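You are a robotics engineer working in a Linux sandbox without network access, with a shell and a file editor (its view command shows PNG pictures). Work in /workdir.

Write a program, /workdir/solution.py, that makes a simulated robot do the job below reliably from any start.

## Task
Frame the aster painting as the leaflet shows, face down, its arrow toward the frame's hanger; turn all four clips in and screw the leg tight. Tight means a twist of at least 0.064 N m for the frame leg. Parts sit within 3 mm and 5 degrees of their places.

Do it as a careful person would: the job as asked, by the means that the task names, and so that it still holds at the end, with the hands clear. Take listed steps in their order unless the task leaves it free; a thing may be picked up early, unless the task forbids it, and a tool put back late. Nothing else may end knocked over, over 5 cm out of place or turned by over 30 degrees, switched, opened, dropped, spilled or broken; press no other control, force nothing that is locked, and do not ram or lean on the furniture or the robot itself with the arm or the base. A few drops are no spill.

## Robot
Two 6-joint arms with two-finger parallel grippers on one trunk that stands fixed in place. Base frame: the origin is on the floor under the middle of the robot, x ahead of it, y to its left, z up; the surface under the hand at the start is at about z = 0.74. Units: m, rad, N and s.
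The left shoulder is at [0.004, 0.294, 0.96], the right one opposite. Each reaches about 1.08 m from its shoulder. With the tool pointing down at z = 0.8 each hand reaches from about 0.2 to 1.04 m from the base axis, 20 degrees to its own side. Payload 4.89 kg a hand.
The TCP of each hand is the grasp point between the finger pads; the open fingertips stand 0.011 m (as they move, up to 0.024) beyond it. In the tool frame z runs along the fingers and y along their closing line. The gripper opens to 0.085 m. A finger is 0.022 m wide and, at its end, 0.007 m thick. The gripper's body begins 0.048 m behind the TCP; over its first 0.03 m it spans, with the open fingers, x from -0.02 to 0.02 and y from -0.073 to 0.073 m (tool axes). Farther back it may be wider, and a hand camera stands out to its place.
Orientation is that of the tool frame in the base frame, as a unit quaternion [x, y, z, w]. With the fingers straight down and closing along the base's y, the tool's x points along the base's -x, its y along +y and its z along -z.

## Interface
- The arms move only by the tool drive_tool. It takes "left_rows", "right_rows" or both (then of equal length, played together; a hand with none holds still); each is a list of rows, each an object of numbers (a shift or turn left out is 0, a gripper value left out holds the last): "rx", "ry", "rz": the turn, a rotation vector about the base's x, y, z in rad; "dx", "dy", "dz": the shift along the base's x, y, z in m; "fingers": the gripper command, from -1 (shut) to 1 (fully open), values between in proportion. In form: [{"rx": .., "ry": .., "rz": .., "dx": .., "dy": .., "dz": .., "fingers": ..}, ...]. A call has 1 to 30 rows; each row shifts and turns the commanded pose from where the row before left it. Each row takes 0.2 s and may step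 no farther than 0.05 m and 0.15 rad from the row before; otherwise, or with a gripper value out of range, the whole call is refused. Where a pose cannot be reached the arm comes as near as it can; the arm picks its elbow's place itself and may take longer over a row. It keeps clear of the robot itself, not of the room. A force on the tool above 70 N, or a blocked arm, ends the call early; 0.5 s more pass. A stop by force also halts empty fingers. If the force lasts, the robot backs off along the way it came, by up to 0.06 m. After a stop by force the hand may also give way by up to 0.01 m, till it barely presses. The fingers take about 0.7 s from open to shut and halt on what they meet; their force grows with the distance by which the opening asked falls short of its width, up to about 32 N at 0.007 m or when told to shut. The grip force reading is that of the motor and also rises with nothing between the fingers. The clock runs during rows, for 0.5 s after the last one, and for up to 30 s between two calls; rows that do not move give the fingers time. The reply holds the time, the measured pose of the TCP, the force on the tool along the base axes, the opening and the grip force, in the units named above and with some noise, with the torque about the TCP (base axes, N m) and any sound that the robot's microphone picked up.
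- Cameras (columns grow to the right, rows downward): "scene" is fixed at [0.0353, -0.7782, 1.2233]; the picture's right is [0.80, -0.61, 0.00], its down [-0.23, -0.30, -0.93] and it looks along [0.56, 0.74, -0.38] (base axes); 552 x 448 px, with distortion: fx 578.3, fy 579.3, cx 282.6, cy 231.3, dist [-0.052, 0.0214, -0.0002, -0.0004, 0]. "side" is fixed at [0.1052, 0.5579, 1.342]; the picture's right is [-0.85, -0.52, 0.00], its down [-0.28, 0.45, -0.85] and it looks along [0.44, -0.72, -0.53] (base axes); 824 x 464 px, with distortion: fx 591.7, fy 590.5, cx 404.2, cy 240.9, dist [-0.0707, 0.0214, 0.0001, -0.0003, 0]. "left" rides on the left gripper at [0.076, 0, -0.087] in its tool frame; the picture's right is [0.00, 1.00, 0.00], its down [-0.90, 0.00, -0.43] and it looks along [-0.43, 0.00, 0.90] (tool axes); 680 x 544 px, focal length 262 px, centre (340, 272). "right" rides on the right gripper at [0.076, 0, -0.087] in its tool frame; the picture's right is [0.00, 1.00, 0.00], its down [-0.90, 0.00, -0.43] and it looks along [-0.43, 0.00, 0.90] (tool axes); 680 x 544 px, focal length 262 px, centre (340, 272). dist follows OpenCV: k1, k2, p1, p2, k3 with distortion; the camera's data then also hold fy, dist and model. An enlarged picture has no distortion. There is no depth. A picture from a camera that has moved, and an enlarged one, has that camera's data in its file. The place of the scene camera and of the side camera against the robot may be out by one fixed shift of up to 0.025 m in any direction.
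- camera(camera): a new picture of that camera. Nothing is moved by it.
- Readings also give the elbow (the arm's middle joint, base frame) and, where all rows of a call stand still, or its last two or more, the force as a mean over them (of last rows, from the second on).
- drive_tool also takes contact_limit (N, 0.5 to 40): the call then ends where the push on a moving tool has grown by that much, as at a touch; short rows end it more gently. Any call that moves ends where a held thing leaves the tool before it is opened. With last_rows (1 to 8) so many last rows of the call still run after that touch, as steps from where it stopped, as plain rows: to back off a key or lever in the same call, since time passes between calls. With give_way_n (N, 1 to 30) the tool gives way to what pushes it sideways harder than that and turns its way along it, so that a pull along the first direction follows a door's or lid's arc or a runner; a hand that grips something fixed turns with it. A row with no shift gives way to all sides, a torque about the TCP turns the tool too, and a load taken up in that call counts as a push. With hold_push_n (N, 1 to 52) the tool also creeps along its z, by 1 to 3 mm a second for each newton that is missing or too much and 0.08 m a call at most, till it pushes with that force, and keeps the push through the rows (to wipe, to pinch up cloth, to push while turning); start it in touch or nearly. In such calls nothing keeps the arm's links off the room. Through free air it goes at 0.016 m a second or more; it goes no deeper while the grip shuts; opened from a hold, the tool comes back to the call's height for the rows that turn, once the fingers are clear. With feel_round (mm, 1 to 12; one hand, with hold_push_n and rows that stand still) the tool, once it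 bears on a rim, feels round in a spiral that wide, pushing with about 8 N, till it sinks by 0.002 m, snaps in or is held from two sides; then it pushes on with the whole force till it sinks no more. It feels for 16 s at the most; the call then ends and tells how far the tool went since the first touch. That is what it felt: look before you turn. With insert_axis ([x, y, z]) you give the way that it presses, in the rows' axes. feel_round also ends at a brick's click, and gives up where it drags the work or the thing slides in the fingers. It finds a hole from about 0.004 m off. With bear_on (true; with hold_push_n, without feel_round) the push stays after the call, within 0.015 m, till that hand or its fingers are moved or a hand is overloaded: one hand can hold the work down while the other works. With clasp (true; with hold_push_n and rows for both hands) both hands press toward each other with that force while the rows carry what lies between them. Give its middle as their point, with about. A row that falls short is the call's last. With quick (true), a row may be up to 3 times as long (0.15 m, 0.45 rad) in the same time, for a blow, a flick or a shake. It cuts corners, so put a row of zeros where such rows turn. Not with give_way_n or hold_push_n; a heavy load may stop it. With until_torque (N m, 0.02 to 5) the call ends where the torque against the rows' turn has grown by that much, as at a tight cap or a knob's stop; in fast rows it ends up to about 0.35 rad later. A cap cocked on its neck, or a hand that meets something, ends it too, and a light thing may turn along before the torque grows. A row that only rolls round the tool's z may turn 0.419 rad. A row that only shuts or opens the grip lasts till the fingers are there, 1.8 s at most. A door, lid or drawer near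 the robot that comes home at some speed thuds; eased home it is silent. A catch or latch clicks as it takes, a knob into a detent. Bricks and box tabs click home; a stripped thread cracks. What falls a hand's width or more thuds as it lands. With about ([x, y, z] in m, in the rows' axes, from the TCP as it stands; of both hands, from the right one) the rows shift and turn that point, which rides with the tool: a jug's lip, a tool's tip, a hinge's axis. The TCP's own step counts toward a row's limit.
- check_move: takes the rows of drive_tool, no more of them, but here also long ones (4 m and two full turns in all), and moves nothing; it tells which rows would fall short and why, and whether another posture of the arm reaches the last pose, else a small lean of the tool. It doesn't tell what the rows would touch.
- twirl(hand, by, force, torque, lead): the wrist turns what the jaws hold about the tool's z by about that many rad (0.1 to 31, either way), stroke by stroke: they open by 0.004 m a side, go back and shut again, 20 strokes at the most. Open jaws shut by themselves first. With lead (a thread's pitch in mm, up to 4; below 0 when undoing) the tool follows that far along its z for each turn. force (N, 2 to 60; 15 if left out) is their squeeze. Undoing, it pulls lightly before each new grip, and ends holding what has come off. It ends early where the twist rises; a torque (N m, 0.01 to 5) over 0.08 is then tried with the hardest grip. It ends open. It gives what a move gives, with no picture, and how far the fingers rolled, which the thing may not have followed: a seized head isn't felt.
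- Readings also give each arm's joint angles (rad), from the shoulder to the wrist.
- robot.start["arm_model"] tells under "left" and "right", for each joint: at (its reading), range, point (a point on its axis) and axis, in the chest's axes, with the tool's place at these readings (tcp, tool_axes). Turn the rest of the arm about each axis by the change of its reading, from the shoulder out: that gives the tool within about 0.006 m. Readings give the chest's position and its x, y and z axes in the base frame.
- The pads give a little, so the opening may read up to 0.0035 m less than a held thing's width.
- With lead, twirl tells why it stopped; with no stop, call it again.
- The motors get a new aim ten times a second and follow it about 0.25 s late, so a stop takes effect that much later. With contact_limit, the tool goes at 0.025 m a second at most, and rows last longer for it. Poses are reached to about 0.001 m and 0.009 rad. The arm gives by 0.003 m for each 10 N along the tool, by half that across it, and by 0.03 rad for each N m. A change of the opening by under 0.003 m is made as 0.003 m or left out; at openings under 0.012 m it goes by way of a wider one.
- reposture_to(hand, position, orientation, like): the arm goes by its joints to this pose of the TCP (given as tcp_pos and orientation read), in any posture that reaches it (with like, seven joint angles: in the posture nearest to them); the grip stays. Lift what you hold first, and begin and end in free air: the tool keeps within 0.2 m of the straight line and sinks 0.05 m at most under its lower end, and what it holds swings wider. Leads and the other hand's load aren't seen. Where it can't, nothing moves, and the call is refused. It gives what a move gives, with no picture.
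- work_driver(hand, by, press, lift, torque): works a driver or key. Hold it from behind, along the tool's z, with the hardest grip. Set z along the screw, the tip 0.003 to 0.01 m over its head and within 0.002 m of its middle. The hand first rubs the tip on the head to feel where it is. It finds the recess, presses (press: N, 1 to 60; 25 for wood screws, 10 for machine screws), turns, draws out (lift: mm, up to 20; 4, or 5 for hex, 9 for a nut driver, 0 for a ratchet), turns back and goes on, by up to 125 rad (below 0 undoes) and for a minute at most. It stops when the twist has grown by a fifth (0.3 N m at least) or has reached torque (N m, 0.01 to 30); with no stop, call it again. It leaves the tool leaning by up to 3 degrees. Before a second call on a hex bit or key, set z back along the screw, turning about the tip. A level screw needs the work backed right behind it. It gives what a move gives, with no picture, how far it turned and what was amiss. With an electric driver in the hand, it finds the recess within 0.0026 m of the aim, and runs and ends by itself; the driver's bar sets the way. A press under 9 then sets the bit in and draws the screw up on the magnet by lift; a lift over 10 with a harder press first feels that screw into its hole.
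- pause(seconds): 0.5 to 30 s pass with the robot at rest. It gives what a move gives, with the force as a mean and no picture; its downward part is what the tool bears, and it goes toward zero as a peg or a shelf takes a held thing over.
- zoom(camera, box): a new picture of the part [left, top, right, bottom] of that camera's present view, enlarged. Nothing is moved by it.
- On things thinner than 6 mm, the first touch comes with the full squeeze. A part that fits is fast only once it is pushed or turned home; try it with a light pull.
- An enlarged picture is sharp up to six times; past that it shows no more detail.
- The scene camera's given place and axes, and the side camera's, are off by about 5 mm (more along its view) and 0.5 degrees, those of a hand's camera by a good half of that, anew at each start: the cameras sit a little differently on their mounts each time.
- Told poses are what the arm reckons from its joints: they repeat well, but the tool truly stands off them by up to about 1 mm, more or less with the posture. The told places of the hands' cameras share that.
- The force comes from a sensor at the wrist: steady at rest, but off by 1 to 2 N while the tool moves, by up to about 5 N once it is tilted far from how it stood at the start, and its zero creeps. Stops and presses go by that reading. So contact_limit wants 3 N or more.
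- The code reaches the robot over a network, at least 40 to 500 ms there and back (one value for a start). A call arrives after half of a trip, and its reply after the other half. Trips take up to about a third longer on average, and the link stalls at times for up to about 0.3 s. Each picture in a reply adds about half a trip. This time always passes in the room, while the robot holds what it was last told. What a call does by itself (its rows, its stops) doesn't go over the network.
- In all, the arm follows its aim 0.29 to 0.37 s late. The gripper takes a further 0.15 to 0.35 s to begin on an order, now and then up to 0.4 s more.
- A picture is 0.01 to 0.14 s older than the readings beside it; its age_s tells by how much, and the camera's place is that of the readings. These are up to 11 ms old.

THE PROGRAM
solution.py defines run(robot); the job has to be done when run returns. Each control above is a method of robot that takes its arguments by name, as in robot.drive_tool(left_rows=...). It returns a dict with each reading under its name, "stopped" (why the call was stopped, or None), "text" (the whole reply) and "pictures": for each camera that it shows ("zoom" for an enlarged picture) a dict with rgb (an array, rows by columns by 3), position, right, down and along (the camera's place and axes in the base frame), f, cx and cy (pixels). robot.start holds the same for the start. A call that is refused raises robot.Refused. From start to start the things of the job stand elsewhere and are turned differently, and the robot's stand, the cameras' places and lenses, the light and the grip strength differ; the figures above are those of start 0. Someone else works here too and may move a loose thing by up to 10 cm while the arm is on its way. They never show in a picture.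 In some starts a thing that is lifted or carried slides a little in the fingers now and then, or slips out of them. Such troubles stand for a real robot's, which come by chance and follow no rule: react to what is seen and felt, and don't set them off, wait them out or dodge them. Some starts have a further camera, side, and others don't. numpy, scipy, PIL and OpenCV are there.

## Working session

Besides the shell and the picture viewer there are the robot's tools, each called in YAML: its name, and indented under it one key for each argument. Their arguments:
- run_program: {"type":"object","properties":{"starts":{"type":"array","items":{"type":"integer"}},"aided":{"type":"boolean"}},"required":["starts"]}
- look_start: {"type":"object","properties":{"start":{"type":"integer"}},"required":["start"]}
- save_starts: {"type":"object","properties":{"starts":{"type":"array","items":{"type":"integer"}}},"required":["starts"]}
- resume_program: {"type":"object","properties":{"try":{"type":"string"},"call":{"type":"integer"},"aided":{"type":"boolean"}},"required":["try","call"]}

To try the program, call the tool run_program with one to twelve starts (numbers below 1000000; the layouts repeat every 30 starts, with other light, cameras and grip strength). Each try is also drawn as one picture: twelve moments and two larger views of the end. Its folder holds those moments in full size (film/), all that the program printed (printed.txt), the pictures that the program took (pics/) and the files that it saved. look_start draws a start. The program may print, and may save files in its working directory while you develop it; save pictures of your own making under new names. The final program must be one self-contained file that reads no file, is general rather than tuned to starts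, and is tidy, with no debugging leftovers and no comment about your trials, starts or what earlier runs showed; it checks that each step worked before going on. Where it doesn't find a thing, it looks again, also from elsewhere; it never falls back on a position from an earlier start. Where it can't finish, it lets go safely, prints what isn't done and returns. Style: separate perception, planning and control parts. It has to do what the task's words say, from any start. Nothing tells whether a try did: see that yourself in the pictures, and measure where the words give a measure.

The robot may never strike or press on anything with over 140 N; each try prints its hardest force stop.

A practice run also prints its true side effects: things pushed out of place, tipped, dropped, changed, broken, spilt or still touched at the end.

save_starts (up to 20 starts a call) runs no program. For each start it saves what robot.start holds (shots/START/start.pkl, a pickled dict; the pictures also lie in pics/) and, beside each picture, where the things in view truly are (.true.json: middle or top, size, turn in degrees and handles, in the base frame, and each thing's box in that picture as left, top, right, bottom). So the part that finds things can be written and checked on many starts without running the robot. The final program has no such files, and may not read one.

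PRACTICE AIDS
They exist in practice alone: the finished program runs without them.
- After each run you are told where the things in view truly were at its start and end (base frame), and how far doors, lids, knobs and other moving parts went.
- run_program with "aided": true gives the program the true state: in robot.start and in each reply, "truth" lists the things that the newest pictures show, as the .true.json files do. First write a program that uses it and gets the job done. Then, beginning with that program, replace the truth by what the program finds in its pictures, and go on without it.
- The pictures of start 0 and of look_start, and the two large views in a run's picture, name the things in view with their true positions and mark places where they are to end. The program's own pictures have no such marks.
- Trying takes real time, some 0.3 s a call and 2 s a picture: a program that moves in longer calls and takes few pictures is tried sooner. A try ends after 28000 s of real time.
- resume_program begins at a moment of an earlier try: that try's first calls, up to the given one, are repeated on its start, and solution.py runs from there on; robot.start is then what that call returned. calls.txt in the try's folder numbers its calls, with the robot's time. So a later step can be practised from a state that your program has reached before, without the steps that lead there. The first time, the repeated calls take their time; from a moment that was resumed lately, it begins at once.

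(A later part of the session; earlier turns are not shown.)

```bash
cd /workdir && ls && cat build.sh && wc -l src/* && cat src/00_head.py src/10_perception.py
```

```text
__pycache__
build.sh
dev
mont.py
pics
runs
shots
solution.py
src
start0
tab.py
tmp
#!/bin/sh
# build.sh final | build.sh dev [extra.py]
cd /workdir
if [ "$1" = final ]; then cat src/[0-9]*.py > solution.py; else cat src/[0-9]*.py $2 dev/wrap.py > solution.py; fi
python3 -m py_compile solution.py && wc -l solution.py
  137 src/00_head.py
  477 src/10_perception.py
  181 src/20_planning.py
  145 src/30_control.py
  420 src/40_job.py
 1360 total
"""Frame the aster painting: lay in the four sheets, turn the clips in, screw the leg on.

The file has five parts: what is known of the kit and the gripper, perception,
planning, control, and the job that ties them together. Lengths are in metres,
angles in degrees unless a name says otherwise.
"""
from dataclasses import dataclass
from functools import partial

import cv2
import numpy as np
from scipy import ndimage
from scipy.optimize import least_squares
from scipy.spatial.transform import Rotation

# ---------------------------------------------------------------------------
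# The kit, the gripper and basic geometry
# ---------------------------------------------------------------------------

X, Y, Z = np.eye(3)

BOARD_HEIGHT_GUESS = 0.748      # of the green drawing board; measured before the work begins
BOARD_COLOUR = np.array([116.0, 130.0, 100.0])

# The frame's own axes: x points away from the hanger, z = 0 is its rim.
FRAME_SIZE = np.array([0.142, 0.192])
FRAME_HEIGHT = 0.016
REBATE_SIZE = np.array([0.104, 0.154])
REBATE_DEPTH = 0.010

# A sheet's own axes are the frame's once it lies in it as the leaflet shows.
SHEET_SIZE = np.array([0.102, 0.152])
THICKNESS = {"pane": 0.002, "mount": 0.002, "painting": 0.002, "backboard": 0.003}
STACK = tuple(THICKNESS)        # the leaflet's order, from the front of the frame to its back
SYMMETRIC = ("pane", "mount")   # these fit either way round
BOSS_RADIUS, BOSS_HEIGHT = 0.0085, 0.006

HOLDER_SIZE = np.array([0.0195, 0.07])      # the slotted blocks that the sheets stand in
BLOCK_SIZE = np.array([0.030, 0.030])       # the block that the leg stands on
STAND_HEIGHT = 0.012

SCREW_RADIUS = 0.003
FIN_REACH, FIN_HEIGHT = 0.014, 0.012        # a clip's grip: from its screw, over the rim
LEG_WIDTH, LEG_LENGTH, STUD_LENGTH = 0.015, 0.062, 0.005
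LEG_PITCH = 0.8                             # mm a turn
LEG_TWIST = 0.12                            # N m; well over the 0.064 that counts as tight

FULL_OPENING = 0.085
CAMERA_IN_TOOL = np.array([0.076, 0.0, -0.087])


def turn(axis, degrees):
    return Rotation.from_rotvec(np.radians(degrees) * np.asarray(axis, float)).as_matrix()


def unit(vector):
    return vector / np.linalg.norm(vector, axis=-1, keepdims=True)


def sign(value):
    return 1.0 if value >= 0 else -1.0


def wrap(degrees, period=360.0):
    return (degrees + period / 2) % period - period / 2


def heading(vector):
    return np.degrees(np.arctan2(vector[1], vector[0]))


def axes_from(x, z):
    """Right-handed axes with this z, and x as near to the given one as can be."""
    z = unit(np.asarray(z, float))
    y = unit(np.cross(z, x))
    return np.column_stack([np.cross(y, z), y, z])


def top_of(kind):
    """How high a sheet's upper face lies in the frame, over the rim."""
    return sum(THICKNESS[below] for below in STACK[:STACK.index(kind) + 1]) - REBATE_DEPTH


def fingertip(opening):
    """How far the fingertips stand beyond the TCP; they swing back as they open."""
    link, swing = 0.057, max(opening / 2 - 0.005, 0.0)
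    return 0.0237 - link + np.sqrt(link ** 2 - swing ** 2)


@dataclass(frozen=True, eq=False)
class Pose:
    """A place and a set of axes (the columns)."""
    origin: np.ndarray
    axes: np.ndarray

    @staticmethod
    def level(origin, yaw=0.0):
        return Pose(np.asarray(origin, float), turn(Z, yaw))

    x = property(lambda self: self.axes[:, 0])
    y = property(lambda self: self.axes[:, 1])
    z = property(lambda self: self.axes[:, 2])

    def at(self, local):
        return self.origin + np.asarray(local, float) @ self.axes.T

    def local(self, points):
        return (np.asarray(points, float) - self.origin) @ self.axes

    def moved_to(self, origin):
        return Pose(np.asarray(origin, float), self.axes)

    def shifted(self, shift):
        return self.moved_to(self.origin + shift)

    def turned(self, rotation, about=None):
        about = self.origin if about is None else about
        return Pose(about + rotation @ (self.origin - about), rotation @ self.axes)

    def carrying(self, other):
        """The pose that is `other` when told in this pose's axes."""
        return Pose(self.at(other.origin), self.axes @ other.axes)

    def relative(self, other):
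        """`other` told in this pose's axes."""
        return Pose(self.local(other.origin), self.axes.T @ other.axes)

    def nudged(self, change):
        """Shifted and turned in its own axes by six numbers (m, rad)."""
        change = np.asarray(change, float)
        return self.carrying(Pose(change[:3], Rotation.from_rotvec(change[3:]).as_matrix()))

    def step_to(self, other):
        """The shift and the rotation vector (rad) that lead to another pose."""
        return other.origin - self.origin, Rotation.from_matrix(other.axes @ self.axes.T).as_rotvec()


# ---------------------------------------------------------------------------
# Perception
# ---------------------------------------------------------------------------

def balanced(rgb, gains):
    """A picture times its gains. Where it is overexposed, wood gets back its red and white stays white."""
    colours = (rgb * gains).astype(np.float32)
    red, green, blue = np.moveaxis(colours, -1, 0)
    np.maximum(red, green + 0.8 * (green - blue), out=red, where=rgb[..., 0] > 245)
    colours[rgb.min(-1) > 240] = 250 * gains.mean()
    return colours


class View:
    """A hand camera's picture, with the tool's pose and opening at that time.

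    `mount` is the camera's error on its mount, as a nudge of its pose; `gains` even out
    its exposure and colour cast.
    """

    def __init__(self, picture, tool, opening, mount, gains):
        self.rgb = cv2.GaussianBlur(balanced(picture["rgb"], gains), (0, 0), 0.6)
        self.focal, self.centre = picture["f"], np.array([picture["cx"], picture["cy"]])
        self.tool, self.opening = tool, opening
        self.told = Pose(np.asarray(picture["position"], float),
                         np.column_stack([picture[k] for k in ("right", "down", "along")]))
        self.camera = self.told.nudged(mount)

    def remounted(self, mount):
        self.camera = self.told.nudged(mount)
        return self

    def project(self, points, camera=None):
        seen = (camera or self.camera).local(points)
        return self.centre + self.focal * seen[..., :2] / np.maximum(seen[..., 2:], 1e-3)

    def rays(self, pixels):
        flat = (np.asarray(pixels, float) - self.centre) / self.focal
        return np.concatenate([flat, np.ones_like(flat[..., :1])], -1) @ self.camera.axes.T

    def behind_hand(self, points):
        """Which points the gripper itself may hide."""
        eye, far = self.tool.local(self.camera.origin), self.tool.local(points)
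        hidden = np.zeros(far.shape[:-1], bool)
        for face in (0.014, 0.0, -0.014):
            share = (face - eye[0]) / np.minimum(far[..., 0] - eye[0], -1e-6)
            side = np.abs(eye[1] + share * (far[..., 1] - eye[1])) - self.opening / 2
            back = fingertip(self.opening) + 0.005 - (eye[2] + share * (far[..., 2] - eye[2]))
            finger = (back > 0) & (side > -0.005) & (side < 0.014 + np.maximum(back - 0.02, 0) * 1.5)
            hidden |= (share < 1) & (finger | (back > 0.048))
        return hidden

    def colours_at(self, pixels):
        """Colours at these pixels, NaN outside the picture."""
        spots = np.moveaxis(pixels[..., ::-1] - 0.5, -1, 0)
        return np.stack([ndimage.map_coordinates(self.rgb[..., k], spots, order=1, cval=np.nan)
                         for k in range(3)], -1)

    def colours(self, points):
        """Colours at these points, NaN where they are out of sight."""
        colours = self.colours_at(self.project(points))
        colours[self.behind_hand(points)] = np.nan
        return colours


def woodiness(colours):
    red, _, blue = np.moveaxis(colours, -1, 0)
    return (red - blue) / (red + blue + 20)


def greenness(colours):
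    red, green, blue = np.moveaxis(colours, -1, 0)
    return (2 * green - red - blue) / (2 * green + red + blue + 20)


def is_wood(colours):
    return woodiness(colours) > 0.22


def is_green(colours):
    return greenness(colours) > 0.035


def is_bare_board(colours):
    """Which colours are green and no redder than most green ones, as wood behind the pane is."""
    green = is_green(colours)
    redness = (colours[..., 0] - colours[..., 1]) / (colours[..., 0] + colours[..., 1] + 20)
    return green & (redness < np.median(redness[green]) + 0.04) if green.any() else green


def is_red(colours):
    red, green, blue = np.moveaxis(colours, -1, 0)
    return (red - green > 0.16 * (red + green)) & (green - blue < 0.5 * (red - green))


def is_violet(colours):
    _, green, blue = np.moveaxis(colours, -1, 0)
    return blue > 1.05 * green + 3


def is_odd(colours):
    """Which colours differ in hue from the most common one."""
    hue = colours / (colours.sum(-1, keepdims=True) + 20)
    return np.abs(hue - np.nanmedian(hue.reshape(-1, 3), 0)).sum(-1) > 0.09


def is_seen(colours):
    return np.isfinite(colours[..., 0])


def share(test, colours):
    """The share of the seen colours that pass the test."""
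    return test(colours).sum() / max(is_seen(colours).sum(), 1)


def grid(pose, size, step):
    """Points on a rectangle in the pose's x-y plane; rows run along x."""
    x, y = (np.arange(-n, n + 1) * step for n in np.round(np.array(size) / 2 / step))
    return pose.at(np.stack(np.broadcast_arrays(x[:, None], y[None, :], 0.0), -1))


def vote(views, points, test):
    """For each point: in how many views it passes the test, and in how many it is seen."""
    samples = [view.colours(points) for view in views]
    return sum(test(c).astype(int) for c in samples), sum(is_seen(c).astype(int) for c in samples)


def within(pose, size, points):
    return np.all(np.abs(pose.local(points)[..., :2]) <= np.array(size) / 2, -1)


def stencil(outer, inner, yaw, step):
    """An averaging kernel over a turned rectangle, less an inner one."""
    span = np.hypot(*outer)
    cells, middle = grid(Pose.level([0, 0, 0]), (span, span), step), Pose.level([0, 0, 0], yaw)
    kernel = within(middle, outer, cells)
    if inner is not None:
        kernel &= ~within(middle, inner, cells)
    return kernel / kernel.sum()


def average(image, kernel):
    return cv2.filter2D(image.astype(np.float32), -1, kernel.astype(np.float32),
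                        borderType=cv2.BORDER_CONSTANT)


def best_matches(score, yaws, plane, points, least, apart):
    """Level poses at the peaks of score(yaw), a map over a plane's grid points; the best first."""
    best, best_yaw = np.full(points.shape[:2], -np.inf), np.zeros(points.shape[:2])
    for yaw in yaws:
        scores = score(yaw)
        best_yaw[scores > best] = yaw
        best = np.maximum(best, scores)
    poses = []
    while best.max() > least:
        peak = np.unravel_index(best.argmax(), best.shape)
        poses.append(Pose.level(points[peak], heading(plane.x) + best_yaw[peak]))
        best[np.linalg.norm(points - points[peak], axis=-1) < apart] = -np.inf
    return poses


def rectangle(size):
    """The four sides of a rectangle, anticlockwise, as pairs of points."""
    corners = np.array([[1, -1, 0], [1, 1, 0], [-1, 1, 0], [-1, -1, 0]]) * np.append(size, 0) / 2
    return np.stack([corners, np.roll(corners, -1, 0)], 1)


def trace_edges(view, sides, outward, reach, contrast, floor):
    """The strongest edge within reach of each stretch of these sides.

    Returns the side's number and the edge's pixel for each stretch that has one,
    and for each side how many of its stretches are in sight.
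    """
    shares = np.linspace(0.06, 0.94, 20)[:, None, None] + np.linspace(-0.02, 0.02, 5)[None, :, None]
    numbers, marks, in_sight = [], [], []
    for number, ((start, end), out) in enumerate(zip(sides, outward)):
        points = start + shares * (end - start)
        pixels = view.project(points)
        along = unit(view.project(end) - view.project(start))
        across = np.array([along[1], -along[0]])
        across *= np.sign((view.project(start + 0.001 * out) - view.project(start)) @ across) or 1
        span = reach * view.focal / view.camera.local((start + end) / 2)[2] + 2
        offsets = np.arange(-span, span + 0.25, 0.5)
        profile = view.colours_at(pixels[:, :, None] + offsets[:, None] * across).mean(1)
        strength = contrast(profile[:, :-4], profile[:, 4:])
        usable = np.isfinite(strength).all(1) & ~view.behind_hand(points).any(1)
        in_sight.append(usable.sum())
        for pixel, row in zip(pixels[usable, 2], strength[usable]):
            peak = row.argmax()
            if 0 < peak < len(row) - 1 and row[peak] > floor:
                before, top, after = row[peak - 1:peak + 2]
                fine = 0.5 * (before - after) / min(before - 2 * top + after, -1e-9)
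                numbers.append(number)
                marks.append(pixel + (offsets[peak + 2] + 0.5 * fine) * across)
    return np.array(numbers, int), np.reshape(marks, (-1, 2)), np.array(in_sight)


def fit_outline(views, outline, spread, reaches, contrast, floor):
    """Fit numbers, all 0 at first, so that an outline lies on the pictures' edges.

    outline(numbers, view) gives the sides, their outward directions and the camera;
    `spread` is how far each number is likely to be off. Returns the numbers and, for
    each side, the share of it that lies on an edge (NaN if it is out of sight).
    """
    def misses(numbers, traces):
        parts = []
        for view, (which, marks, _) in zip(views, traces):
            sides, _, camera = outline(numbers, view)
            ends = view.project(sides, camera)[which]
            along, offset = unit(ends[:, 1] - ends[:, 0]), marks - ends[:, 0]
            scale = camera.local(sides.mean(1))[which, 2] / view.focal
            parts.append((along[:, 0] * offset[:, 1] - along[:, 1] * offset[:, 0]) * scale)
        return np.concatenate(parts)

    def softened(numbers, traces, noise):
        error = misses(numbers, traces) / noise
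        return np.concatenate([np.sign(error) * np.sqrt(np.log1p(error ** 2)), numbers / spread])

    spread = np.asarray(spread, float)
    numbers = np.zeros(len(spread))
    for reach in reaches:
        traces = []
        for view in views:
            sides, outward, camera = outline(numbers, view)
            as_seen = view.camera.carrying(camera.relative(Pose(np.zeros(3), np.eye(3))))
            traces.append(trace_edges(view, as_seen.at(sides), outward, reach, contrast, floor))
        numbers = least_squares(softened, numbers, x_scale=spread, args=(traces, reach / 4),
                                max_nfev=25).x
    in_sight = sum(trace[2] for trace in traces)
    hits = np.concatenate([trace[0] for trace in traces])[np.abs(misses(numbers, traces)) < 0.0012]
    return numbers, np.bincount(hits, minlength=len(in_sight)) / np.where(in_sight > 4, in_sight, np.nan)


def borne_out(support, least):
    """Whether a rectangle's sides that are in sight fix its pose and all lie on edges."""
    seen = np.isfinite(support)
    return seen[0::2].any() and seen[1::2].any() and support[seen].min() > least


def wood_ends(inner, outer):
    step = inner - outer
    return (step[..., 0] - step[..., 1]) / (inner + outer)[..., :2].mean((1, 2))[:, None]


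def colour_changes(inner, outer):
    return np.abs(inner - outer).mean(-1) / (inner + outer).mean((1, 2))[:, None]


def slid(pose, numbers):
    """A pose after a shift along its x and y and a turn about its z."""
    return pose.nudged([numbers[0], numbers[1], 0, 0, 0, numbers[2]])


def outline_of(pose, size):
    sides = rectangle(size)
    return pose.at(sides), unit(sides.mean(1)) @ pose.axes.T


def fit_wooden_top(view, guess, size, reaches=(0.008, 0.003, 0.0015), least=0.4):
    """The pose of a level wooden rectangle near the guess, or None if it isn't there.

    Its size may give a little, as bright wood looks larger than it is.
    """
    def outline(numbers, view):
        return *outline_of(slid(guess, numbers), size + numbers[3]), view.camera

    numbers, support = fit_outline([view], outline, (0.01, 0.01, 0.1, 0.0006), reaches, wood_ends, 0.02)
    return slid(guess, numbers) if borne_out(support, least) else None


def find_ring(view, plane, size, radius):
    """The middle of the clearest circle of this radius in a patch of a plane, and its contrast."""
    step = radius / 20
    points = grid(plane, np.array(size) + 2.4 * radius, step)
    colours = np.log(view.colours(points) + 10)
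    slopes = np.nan_to_num(np.stack(np.gradient(colours, axis=(0, 1))))
    score = np.zeros(points.shape[:2])
    for angle in np.radians(np.arange(0, 360, 10)):
        way = np.array([np.cos(angle), np.sin(angle)])
        across = np.sqrt(np.abs(np.tensordot(way, slopes, 1)).mean(-1))
        score += ndimage.shift(across, -20 * way, order=1) / 36
    best = np.unravel_index(ndimage.gaussian_filter(score, 0.8).argmax(), score.shape)
    return points[best], score[best] / max(np.median(score), 1e-6)


def board_gains(view):
    """The gains that give the board, the greenest thing on the table, its true colour."""
    colours = view.colours(grid(Pose.level([0.42, 0, BOARD_HEIGHT_GUESS]), (0.5, 1.0), 0.005))
    colours = colours[is_seen(colours)]
    green = greenness(colours)
    return BOARD_COLOUR / np.median(colours[green > np.percentile(green, 75)], 0)


# --- the frame

def spot_frame(views, rim_height):
    """Search the table for a ring of wood with the green board round it."""
    step = 0.003
    table = Pose.level([0.5, 0, rim_height])
    points = grid(table, (0.7, 1.2), step)
    (wood, seen), (green, _) = vote(views, points, is_wood), vote(views, points, is_green)
    wood, green = wood / np.maximum(seen, 1), green / np.maximum(seen, 1)

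    def score(yaw):
        return (average(wood, stencil(FRAME_SIZE, REBATE_SIZE, yaw, step))
                + average(green - wood, stencil(FRAME_SIZE + 0.024, FRAME_SIZE, yaw, step)))

    found = best_matches(score, range(-90, 90, 3), table, points, least=1.2, apart=0.2)
    return found[0] if found else None


def spot_board(views, height):
    """The middle of the green board's top, y along its length, or None."""
    points = grid(Pose.level([0.5, 0, height]), (0.8, 1.4), 0.004)
    green, seen = vote(views, points, is_green)
    labels, count = ndimage.label(ndimage.binary_opening(green > seen / 3, iterations=2))
    if count == 0:
        return None
    largest = labels == np.bincount(labels[labels > 0]).argmax()
    middle, size, angle = cv2.minAreaRect(points[largest][:, :2].astype(np.float32))
    return Pose.level([*middle, height], wrap(angle + (90 if size[0] > size[1] else 0), 180))


def calibrate(views, frame, height_known):
    """The camera's error on its mount and the frame's pose, from views all round it."""
    def placed(numbers):
        return slid(frame, numbers).shifted(numbers[3] * Z)

    def outline(numbers, view):
        return *outline_of(placed(numbers), FRAME_SIZE), view.told.nudged(numbers[4:])

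    spread = (0.01, 0.01, 0.1, 1e-5 if height_known else 0.02) + (0.004,) * 3 + (0.008,) * 3
    numbers, support = fit_outline(views, outline, spread, (0.012, 0.004, 0.0015, 0.001),
                                   wood_ends, 0.02)
    return (numbers[4:], placed(numbers)) if borne_out(support, 0.5) else None


def facing_from_hanger(view, frame):
    """The frame's pose with its x away from the hanger, or None if no hanger shows."""
    bare = [share(is_wood, view.colours(grid(frame.shifted(side * 0.065 * frame.x),
                                             (0.004, 0.036), 0.001))) for side in (-1, 1)]
    if abs(bare[0] - bare[1]) < 0.4:
        return None
    return frame if bare[0] < bare[1] else frame.turned(turn(Z, 180))


@dataclass(frozen=True, eq=False)
class Clip:
    """A turn clip in the frame's axes: its screw, and the way that it points."""
    screw: np.ndarray
    pointing: float

    @property
    def inward(self):
        across = np.argmax(np.abs(self.screw[:2]) - REBATE_SIZE / 2)
        return heading(-sign(self.screw[across]) * np.eye(3)[across])

    @property
    def to_go(self):
        return wrap(self.inward - self.pointing)


def find_clips(view, frame):
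    """The turn clips in sight: dark bars with a bright screw head at one end, on the rim."""
    step = 0.0004
    points = grid(frame.shifted(0.0015 * Z), FRAME_SIZE, step)
    spots = frame.local(points)[..., :2]
    colours = view.colours(points)
    red, _, blue = np.moveaxis(colours, -1, 0)
    on_rim = ((np.abs(spots) - REBATE_SIZE / 2).max(-1) > 0.003) & np.isfinite(red)
    if on_rim.sum() < 1000:
        return []
    wood = np.median(red[on_rim])
    red, blue = np.nan_to_num(red / wood, nan=1.0), np.nan_to_num(blue / wood)
    radii = np.linalg.norm(grid(Pose.level([0, 0, 0]), (0.01, 0.01), step), axis=-1)
    head, plate = radii < SCREW_RADIUS - 0.0004, np.abs(radii - SCREW_RADIUS - 0.001) < 0.0005
    metal = np.clip((0.3 - red + blue) / 0.15, 0, 1) * (red < 0.75) * ~is_green(colours)
    headness = average(blue, head / head.sum()) - average(red, plate / plate.sum())
    headness[~on_rim | (average(metal, plate / plate.sum()) < 0.2)] = -np.inf
    clips = []
    while headness.max() > -0.15 and len(clips) < 4:
        screw = spots.reshape(-1, 2)[headness.argmax()]
        distance = np.linalg.norm(spots - screw, axis=-1)
        headness[distance < 0.03] = -np.inf
        near = (distance > 0.009) & (distance < 0.019)
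        ways, weights = unit(spots[near] - screw), metal[near]
        way = max(ways[::10], key=lambda way: weights[ways @ way > 0.96].sum())
        for _ in range(3):
            way = unit((weights * (ways @ way > 0.9)) @ ways + 1e-9 * way)
        if weights[ways @ way > 0.98].mean() > 0.5:
            clips.append(Clip(np.append(screw, 0), heading(way)))
    return clips


def find_boss(view, frame):
    """The middle of the boss's top on a backboard that lies in the frame, or None."""
    top = frame.shifted((top_of("backboard") + BOSS_HEIGHT) * Z)
    middle, contrast = find_ring(view, top, (0.07, 0.03), BOSS_RADIUS)
    return middle if contrast > 1.6 else None


# --- the sheets and their stands

def find_stands(views, board, frame):
    """The tops of the holders and of the leg's block: wood that hides the board in every view."""
    step = 0.0015
    points = grid(board, (0.6, 1.0), step)
    bare = vote(views, points, is_bare_board)[0] > 0
    wood = vote(views, points, is_wood)[0] > 0
    covered = ndimage.binary_closing(ndimage.binary_fill_holes(bare) & ~bare & wood, np.ones((5, 5)))
    covered &= ~within(frame, FRAME_SIZE + 0.01, points)

    def blobs(size, yaws, least):
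        def score(yaw):
            return (average(covered, stencil(size + 0.002, None, yaw, step))
                    - average(covered, stencil(size + 0.016, size + 0.006, yaw, step)))

        return best_matches(score, yaws, board, points + STAND_HEIGHT * Z, least, apart=0.06)

    return blobs(HOLDER_SIZE, range(-90, 90, 2), 0.5), blobs(BLOCK_SIZE, range(-45, 45, 3), 0.7)


def fit_standing(view, holder):
    """The sheet in a holder, x up and z toward the camera, or None if none stands there."""
    foot = holder.origin - STAND_HEIGHT * Z
    toward = holder.x * sign(holder.local(view.camera.origin)[0])
    upright = Pose(foot + SHEET_SIZE[0] / 2 * Z, axes_from(Z, toward))

    def placed(numbers):
        return upright.shifted(numbers[0] * upright.y).turned(
            turn(upright.y, np.degrees(numbers[1])), foot)

    def outline(numbers, view):
        sides, outward = outline_of(placed(numbers), SHEET_SIZE)
        return sides[[0, 1, 3]], outward[[0, 1, 3]], view.camera

    fits = [fit_outline([view], lambda numbers, view: outline(numbers + [shift, 0], view),
                        (0.01, 0.03), (0.006, 0.003, 0.002), colour_changes, 0.015) + (shift,)
            for shift in (0.0, -0.01, 0.01, -0.02, 0.02)]
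    numbers, support, shift = max(fits, key=lambda fit: np.nansum(fit[1]))
    return placed(numbers + [shift, 0]) if np.nansum(support) > 1.3 else None


def read_face(view, face):
    """What sheet this face (z toward the camera) belongs to, and the sheet's own pose.

    The pose is None for the backboard's blank side, which tells nothing of the boss.
    """
    points = grid(face, SHEET_SIZE - 0.014, 0.001)
    colours = view.colours(points)
    x, y = np.moveaxis(face.local(points)[..., :2], -1, 0)
    ends, window = np.abs(y) > 0.061, (np.abs(x) < 0.028) & (np.abs(y) > 0.036) & (np.abs(y) < 0.05)

    def posed(x_sign, z_sign):
        return Pose(face.origin, axes_from(sign(x_sign) * face.x, z_sign * face.z))

    if share(is_wood, colours[ends | window]) > 0.6:
        odd = ndimage.binary_closing(is_odd(colours), iterations=2)
        labels, _ = ndimage.label(ndimage.binary_opening(odd, iterations=2))
        for label, box in enumerate(ndimage.find_objects(labels), 1):
            blob = labels == label
            if blob.sum() > 60 and np.abs(y[box]).max() < 0.02:
                return "backboard", posed(x[blob].mean(), 1)
        return "backboard", None
    if share(is_green, colours[window]) > 0.5:
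        return "pane" if share(is_green, colours[ends]) > 0.5 else "mount", face
    red, violet = is_red(colours), is_violet(colours)
    if red.sum() > max(violet.sum(), 200):
        widths = red.sum(1)
        rows = np.flatnonzero(widths)
        head = x[widths > 0.7 * widths.max(), 0].mean() - x[rows, 0].mean()
        return "painting", posed(-head, 1)
    if violet.sum() > 200:
        return "painting", posed(-x[violet].mean(), -1)
    return None, None
```

```bash
cd /workdir && cat src/20_planning.py src/30_control.py
```

```text
# ---------------------------------------------------------------------------
# Planning: where the tool has to be
# ---------------------------------------------------------------------------

GRIP_DEPTH = 0.032          # how much of a sheet, or of the leg, lies between the fingers
BOSS_BERTH = 0.025          # how far beside its boss the backboard is gripped
ENTRY_YAW = 32              # a sheet enters the rebate askew, so that its ends clear the rim
LEAN = 60                   # the slope at which the fingers open to lower it
LOWERING_OPENING = 0.020
LEG_REACH = LEG_LENGTH + STUD_LENGTH + fingertip(LEG_WIDTH) - GRIP_DEPTH    # from TCP to stud tip
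LOOK_HEIGHT = 0.22          # of the camera over the frame
HEADROOM = 0.022            # under a carried thing
CLEAR_HEIGHT = 0.16         # of the TCP over the board: the fingers pass over all that stands

# Where a sheet's height in the frame is felt: two opposite corners, then the others.
SEAT_PROBES = np.array([[1, 1, 0], [-1, -1, 0], [1, -1, 0], [-1, 1, 0]]) * [0.036, 0.058, 0]


def downward(camera_side):
    """Tool axes with the fingers straight down and the camera on this side."""
    return axes_from(camera_side, -Z)


def either_way(direction, preferred):
    return direction * sign(direction @ preferred)


def eye_at(eye, axes):
    """The tool's pose that puts its camera at the eye."""
    return Pose(eye - axes @ CAMERA_IN_TOOL, axes)


def over_frame(frame, camera_side, shift=(0.0, 0.0), height=LOOK_HEIGHT):
    """A pose from which the camera sees the whole rim, and none of the frame's outer walls."""
    return eye_at(frame.at([*shift, height]) + 0.03 * camera_side, downward(camera_side))


def calibration_tour(frame, easy):
    """Poses that show the frame with the camera turned, tilted, near and far."""
    along, across = either_way(frame.y, easy), either_way(frame.x, easy)
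    tilted = turn(np.cross(Z, across), -20) @ downward(across)
    return [over_frame(frame, -along, (0.03, 0), 0.33),
            over_frame(frame, -along, (-0.04, 0)),
            eye_at(frame.at([0, 0, LOOK_HEIGHT]) + 0.02 * across, tilted),
            over_frame(frame, along, (-0.04, 0), 0.33),
            over_frame(frame, along, (0.04, 0))]


def survey_tour(board, easy, stagger):
    """Poses that show one end of the board from before, above and behind what stands on it."""
    outward, before = either_way(board.y, easy), either_way(board.x, -X)
    end = board.origin + (0.24 + stagger) * outward + 0.31 * Z
    return [eye_at(end + 0.16 * before, downward(before)),
            eye_at(end + 0.01 * before, downward(outward)),
            eye_at(end - 0.13 * before, downward(outward))]


def facing_holder(holder, easy, from_behind=False):
    """A pose that shows a face of the sheet in a holder."""
    before, along = either_way(holder.x, -X), either_way(holder.y, easy)
    if from_behind:
        return eye_at(holder.origin - 0.08 * before + 0.02 * along + 0.29 * Z, downward(along))
    return eye_at(holder.origin + 0.09 * before + 0.28 * Z, downward(before))


def over_stand(stand, camera_side):
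    return eye_at(stand.origin + 0.26 * Z, downward(camera_side))


def upright_in(holder, sheet, symmetric, frame):
    """A sheet's pose once the fingers have set it upright in its holder's slot.

    One that fits either way round is given the axes that spare the hand a half turn.
    """
    x, z = sign(sheet.x[2]) * Z, either_way(holder.x, sheet.z)
    if symmetric:
        x, z = -Z, either_way(holder.x, frame.x)
    along = holder.local(sheet.origin)[1]
    return Pose(holder.at([0, along, SHEET_SIZE[0] / 2 - STAND_HEIGHT]), axes_from(x, z))


def sheet_grip(kind, sheet, camera_side, clips):
    """The tool's pose in a standing sheet's own axes: on its upper edge, from above."""
    top = sign(sheet.x[2])
    beside = 0.0
    if kind == "backboard":
        in_the_way = [clip.screw[1] for clip in clips if top * clip.screw[0] > REBATE_SIZE[0] / 2]
        beside = -sign(sum(in_the_way)) * BOSS_BERTH
    return Pose(np.array([top * (SHEET_SIZE[0] / 2 + fingertip(0) - GRIP_DEPTH), beside, 0]),
                axes_from(sign(camera_side @ sheet.y) * Y, -top * X))


class LayDown:
    """The tool's poses for laying a sheet, held by a long edge, into the rebate.

    The sheet is stood in the rebate, leant over with its foot against the wall, and
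    let down on the lower finger like a lid.
    """

    def __init__(self, kind, grip, frame):
        self.grip, self.frame = grip, frame
        self.thickness = THICKNESS[kind]
        self.floor = top_of(kind) - self.thickness
        self.ground = -FRAME_HEIGHT if kind == STACK[0] else self.floor     # under it when askew
        self.afloat = 0.7 * self.floor      # a foot at this height is between the walls, and free
        self.top = sign(grip.origin[0])

    @property
    def depth(self):
        return SHEET_SIZE[0] / 2 + fingertip(0) - abs(self.grip.origin[0])

    @property
    def reach(self):
        """From the TCP to the sheet's foot."""
        return SHEET_SIZE[0] / 2 + abs(self.grip.origin[0])

    def holding(self, foot, slope):
        axes = turn(Y, -self.top * slope)
        sheet = Pose(foot + self.top * SHEET_SIZE[0] / 2 * axes[:, 0], axes)
        return self.frame.carrying(sheet).carrying(self.grip)

    def upright(self, foot_height, yaw=0.0):
        return self.holding(foot_height * Z, 90).turned(turn(Z, yaw), self.frame.origin)

    def leaning_over(self):
        slope = np.radians(LEAN)
        to_wall = REBATE_SIZE[0] / 2 - self.thickness / 2 * np.sin(slope) - 0.0005
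        return [self.holding([-self.top * to_wall * part, 0,
                              self.floor + 0.001 + self.thickness / 2 * np.cos(slope) * part],
                             90 - (90 - LEAN) * part) for part in np.linspace(0.1, 1, 10)]

    def lowering(self):
        """With the fingers open: down the arc, a push toward the wall, and away."""
        held = self.frame.relative(self.holding(np.zeros(3), LEAN))
        pad_normal = turn(Y, -self.top * LEAN)[:, 2]

        def bearing(slope, depth):
            run = (REBATE_SIZE[0] / 2 - self.thickness * np.sin(slope)
                   - SHEET_SIZE[0] * np.cos(slope))
            edge = np.array([-self.top * run, held.origin[1],
                             self.floor + SHEET_SIZE[0] * np.sin(slope)])
            return self.frame.carrying(held.moved_to(
                edge + pad_normal * LOWERING_OPENING / 2
                - held.z * (fingertip(LOWERING_OPENING) - depth)))

        last_depth, lean = 0.011, np.radians(LEAN)
        edge_height = 0.003 + 0.007 * np.cos(lean) + last_depth * np.sin(lean)
        slopes = np.linspace(lean - 0.1, np.arcsin((edge_height - self.floor) / SHEET_SIZE[0]), 12)
        arc = [bearing(*step) for step in zip(slopes, np.linspace(self.depth, last_depth, 12))]
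        away = self.top * self.frame.x
        return arc + [arc[-1].shifted(0.001 * mm * away) for mm in (-1, -2, -2, *range(0, 18, 2))]


def slide_off_rim(heights):
    """Where to press on a sheet that has these heights at the probes, and which way to push it."""
    slope = np.array(heights) @ np.sign(SEAT_PROBES) / 2
    uphill = np.sign(slope) * (np.abs(slope) > max(0.6 * np.abs(slope).max(), 0.001))
    return uphill * SEAT_PROBES[0], -0.004 * uphill


def clip_swing(frame, clip, easy):
    """The tool's poses that take a clip by its fin and swing it in."""
    screw = frame.at(clip.screw)
    pointing = frame.axes @ turn(Z, clip.pointing)[:, 0]
    camera_side = pointing * sign(turn(Z, clip.to_go / 2) @ pointing @ easy)
    grip = Pose(screw + FIN_REACH * pointing + (0.0045 + fingertip(0)) * Z, downward(camera_side))
    return [grip.turned(turn(Z, angle), screw) for angle in np.linspace(0, clip.to_go, 13)]


def holding_leg(stud_tip):
    return Pose(stud_tip + LEG_REACH * Z, downward(-X))


def carrying_height(start, end, standing, board):
    """How high a held thing's foot must pass between two places: over all that stands near the way."""
    way = np.linspace(start, end, 12)
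    near = [height for place, size, height in standing
            if np.any(np.all(np.abs(place.local(way)[:, :2]) < size, -1))]
    return board.origin[2] + max(near, default=FRAME_HEIGHT + FIN_HEIGHT) + HEADROOM


# ---------------------------------------------------------------------------
# Control
# ---------------------------------------------------------------------------

class Failed(Exception):
    """A step can't be done."""


class Slipped(Exception):
    """The held thing has left the fingers."""


class Hand:
    """One arm with its gripper and camera."""

    def __init__(self, robot, name):
        self.robot, self.name = robot, name
        self.side = 1.0 if name == "left" else -1.0
        self.easy = unit(-X + 0.7 * self.side * Y)      # the camera's side with the wrist mid-range
        self.mount, self.gains = np.zeros(6), None      # of its camera
        self.board_height = BOARD_HEIGHT_GUESS          # as this arm feels it
        self.held_width = self.taken_at = None
        self.read(robot.start)

    def read(self, reply):
        self.reply = reply
        self.pose = Pose(np.array(self.reading("tcp_pos"), float),
                         Rotation.from_quat(self.reading("orientation")).as_matrix())
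        self.opening = self.reading("finger_gap")

    def reading(self, name):
        return self.reply[f"{self.name}_{name}"]

    def drive(self, rows, **options):
        """Play rows; returns why they were cut short, or None."""
        for first in range(0, len(rows), 30):
            self.read(self.robot.drive_tool(**{f"{self.name}_rows": rows[first:first + 30]}, **options))
            stopped = self.reply["stopped"]
            if self.held_width and (self.opening < self.held_width / 2 or "held thing" in (stopped or "")):
                self.held_width = None
                raise Slipped()
            if stopped:
                return stopped
        return None

    def follow(self, poses, step=0.04, opening=None, **options):
        """Go through the poses in straight lines, at most `step` a row."""
        rows, here = [], self.pose
        for pose in poses:
            shift, twist = here.step_to(pose)
            count = int(max(np.linalg.norm(shift) / step, np.linalg.norm(twist) / 0.14)) + 1
            row = dict(zip(("dx", "dy", "dz", "rx", "ry", "rz"), (np.append(shift, twist) / count).tolist()))
            rows += [dict(row) for _ in range(count)]
            here = pose
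        if opening is not None:
            rows[0]["fingers"] = 2 * opening / FULL_OPENING - 1
        return self.drive(rows + [{}], **options)

    def is_at(self, pose, tolerance):
        shift, twist = self.pose.step_to(pose)
        return np.linalg.norm(shift) < tolerance and np.linalg.norm(twist) < 0.01 + 8 * tolerance

    def move(self, pose, via=(), step=0.04, opening=None, tolerance=0.003):
        """Go to a pose through free air, and make sure of it."""
        for _ in range(3):
            stopped = self.follow([*via, pose], step, opening)
            if stopped and "held thing" not in stopped:
                raise Failed(f"the {self.name} hand was stopped: {stopped}")
            if self.is_at(pose, tolerance):
                return
            via = ()
        if not self.is_at(pose, max(tolerance, 0.003)):
            raise Failed(f"the {self.name} hand can't reach {pose.origin.round(3)}")

    def travel(self, pose, height, step=0.04, opening=None, tolerance=0.003):
        """Go to a pose, crossing no lower than this height and never winding the wrist round."""
        rest = downward(self.easy)
        ends = [Rotation.from_matrix(p.axes @ rest.T).as_rotvec() for p in (self.pose, pose)]
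        start, end = (p.origin + max(height - p.origin[2], 0) * Z for p in (self.pose, pose))
        via = [Pose(start + (end - start) * part,
                    Rotation.from_rotvec(ends[0] + (ends[1] - ends[0]) * part).as_matrix() @ rest)
               for part in (0.0, 0.5, 1.0)]
        self.move(pose, via, step, opening, tolerance)

    def feel(self, pose, step=0.0015, force=4):
        """Go slowly toward a pose; tells whether something firm was met on the way."""
        for _ in range(5):
            before = self.pose
            if self.follow([pose], step, contact_limit=force) is None:
                return False
            if self.is_at(before, 0.0008):
                break
            step = min(step, 0.001)
        return True

    def height_under(self, point, camera_side, lowest, highest):
        """The height of what lies under a point, felt with the shut fingertips, or None."""
        def tips_at(height):
            return Pose(np.append(point[:2], height + fingertip(0)), downward(camera_side))

        self.travel(tips_at(highest), highest + fingertip(0) + 0.01, opening=0.0)
        if not self.feel(tips_at(lowest)):
            return None
        return self.pose.origin[2] - fingertip(0)

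    def drag(self, poses, step=0.004):
        """Press on what the fingertips touch, and take it along."""
        self.follow([self.pose] * 4 + list(poses), step, hold_push_n=4)

    def rise(self, by, step=0.04):
        self.move(self.pose.shifted(by * Z), step=step)

    def open(self, opening):
        self.held_width = None
        self.drive([{"fingers": 2 * opening / FULL_OPENING - 1}])

    def grip(self, width):
        """Shut the fingers; tells whether they hold something about that wide."""
        self.open(0.0)
        if not width / 2 < self.opening < width + 0.003:
            return False
        self.held_width, self.taken_at = self.opening, self.pose
        return True

    def look(self):
        picture = self.robot.camera(camera=self.name)["pictures"][self.name]
        view = partial(View, picture, self.pose, self.opening, self.mount)
        if self.gains is None:
            self.gains = board_gains(view(np.ones(3)))
        return view(self.gains)

    def screw_in(self, torque, lead):
        """Turn what is between the fingers by up to six turns; tells whether it took the torque."""
        self.held_width = None
        for _ in range(3):
            self.read(self.robot.twirl(hand=self.name, by=4 * np.pi, force=15, lead=lead, torque=torque))
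            if "torque asked for" in self.reply["text"]:
                return True
        return False

    def turn_on(self, degrees):
        """Grip and turn on slowly about the tool's z; at a firm stop the fingers slip."""
        self.open(0.0)
        self.follow([self.pose.turned(turn(self.pose.z, angle)) for angle in np.linspace(0, degrees, 8)])
```

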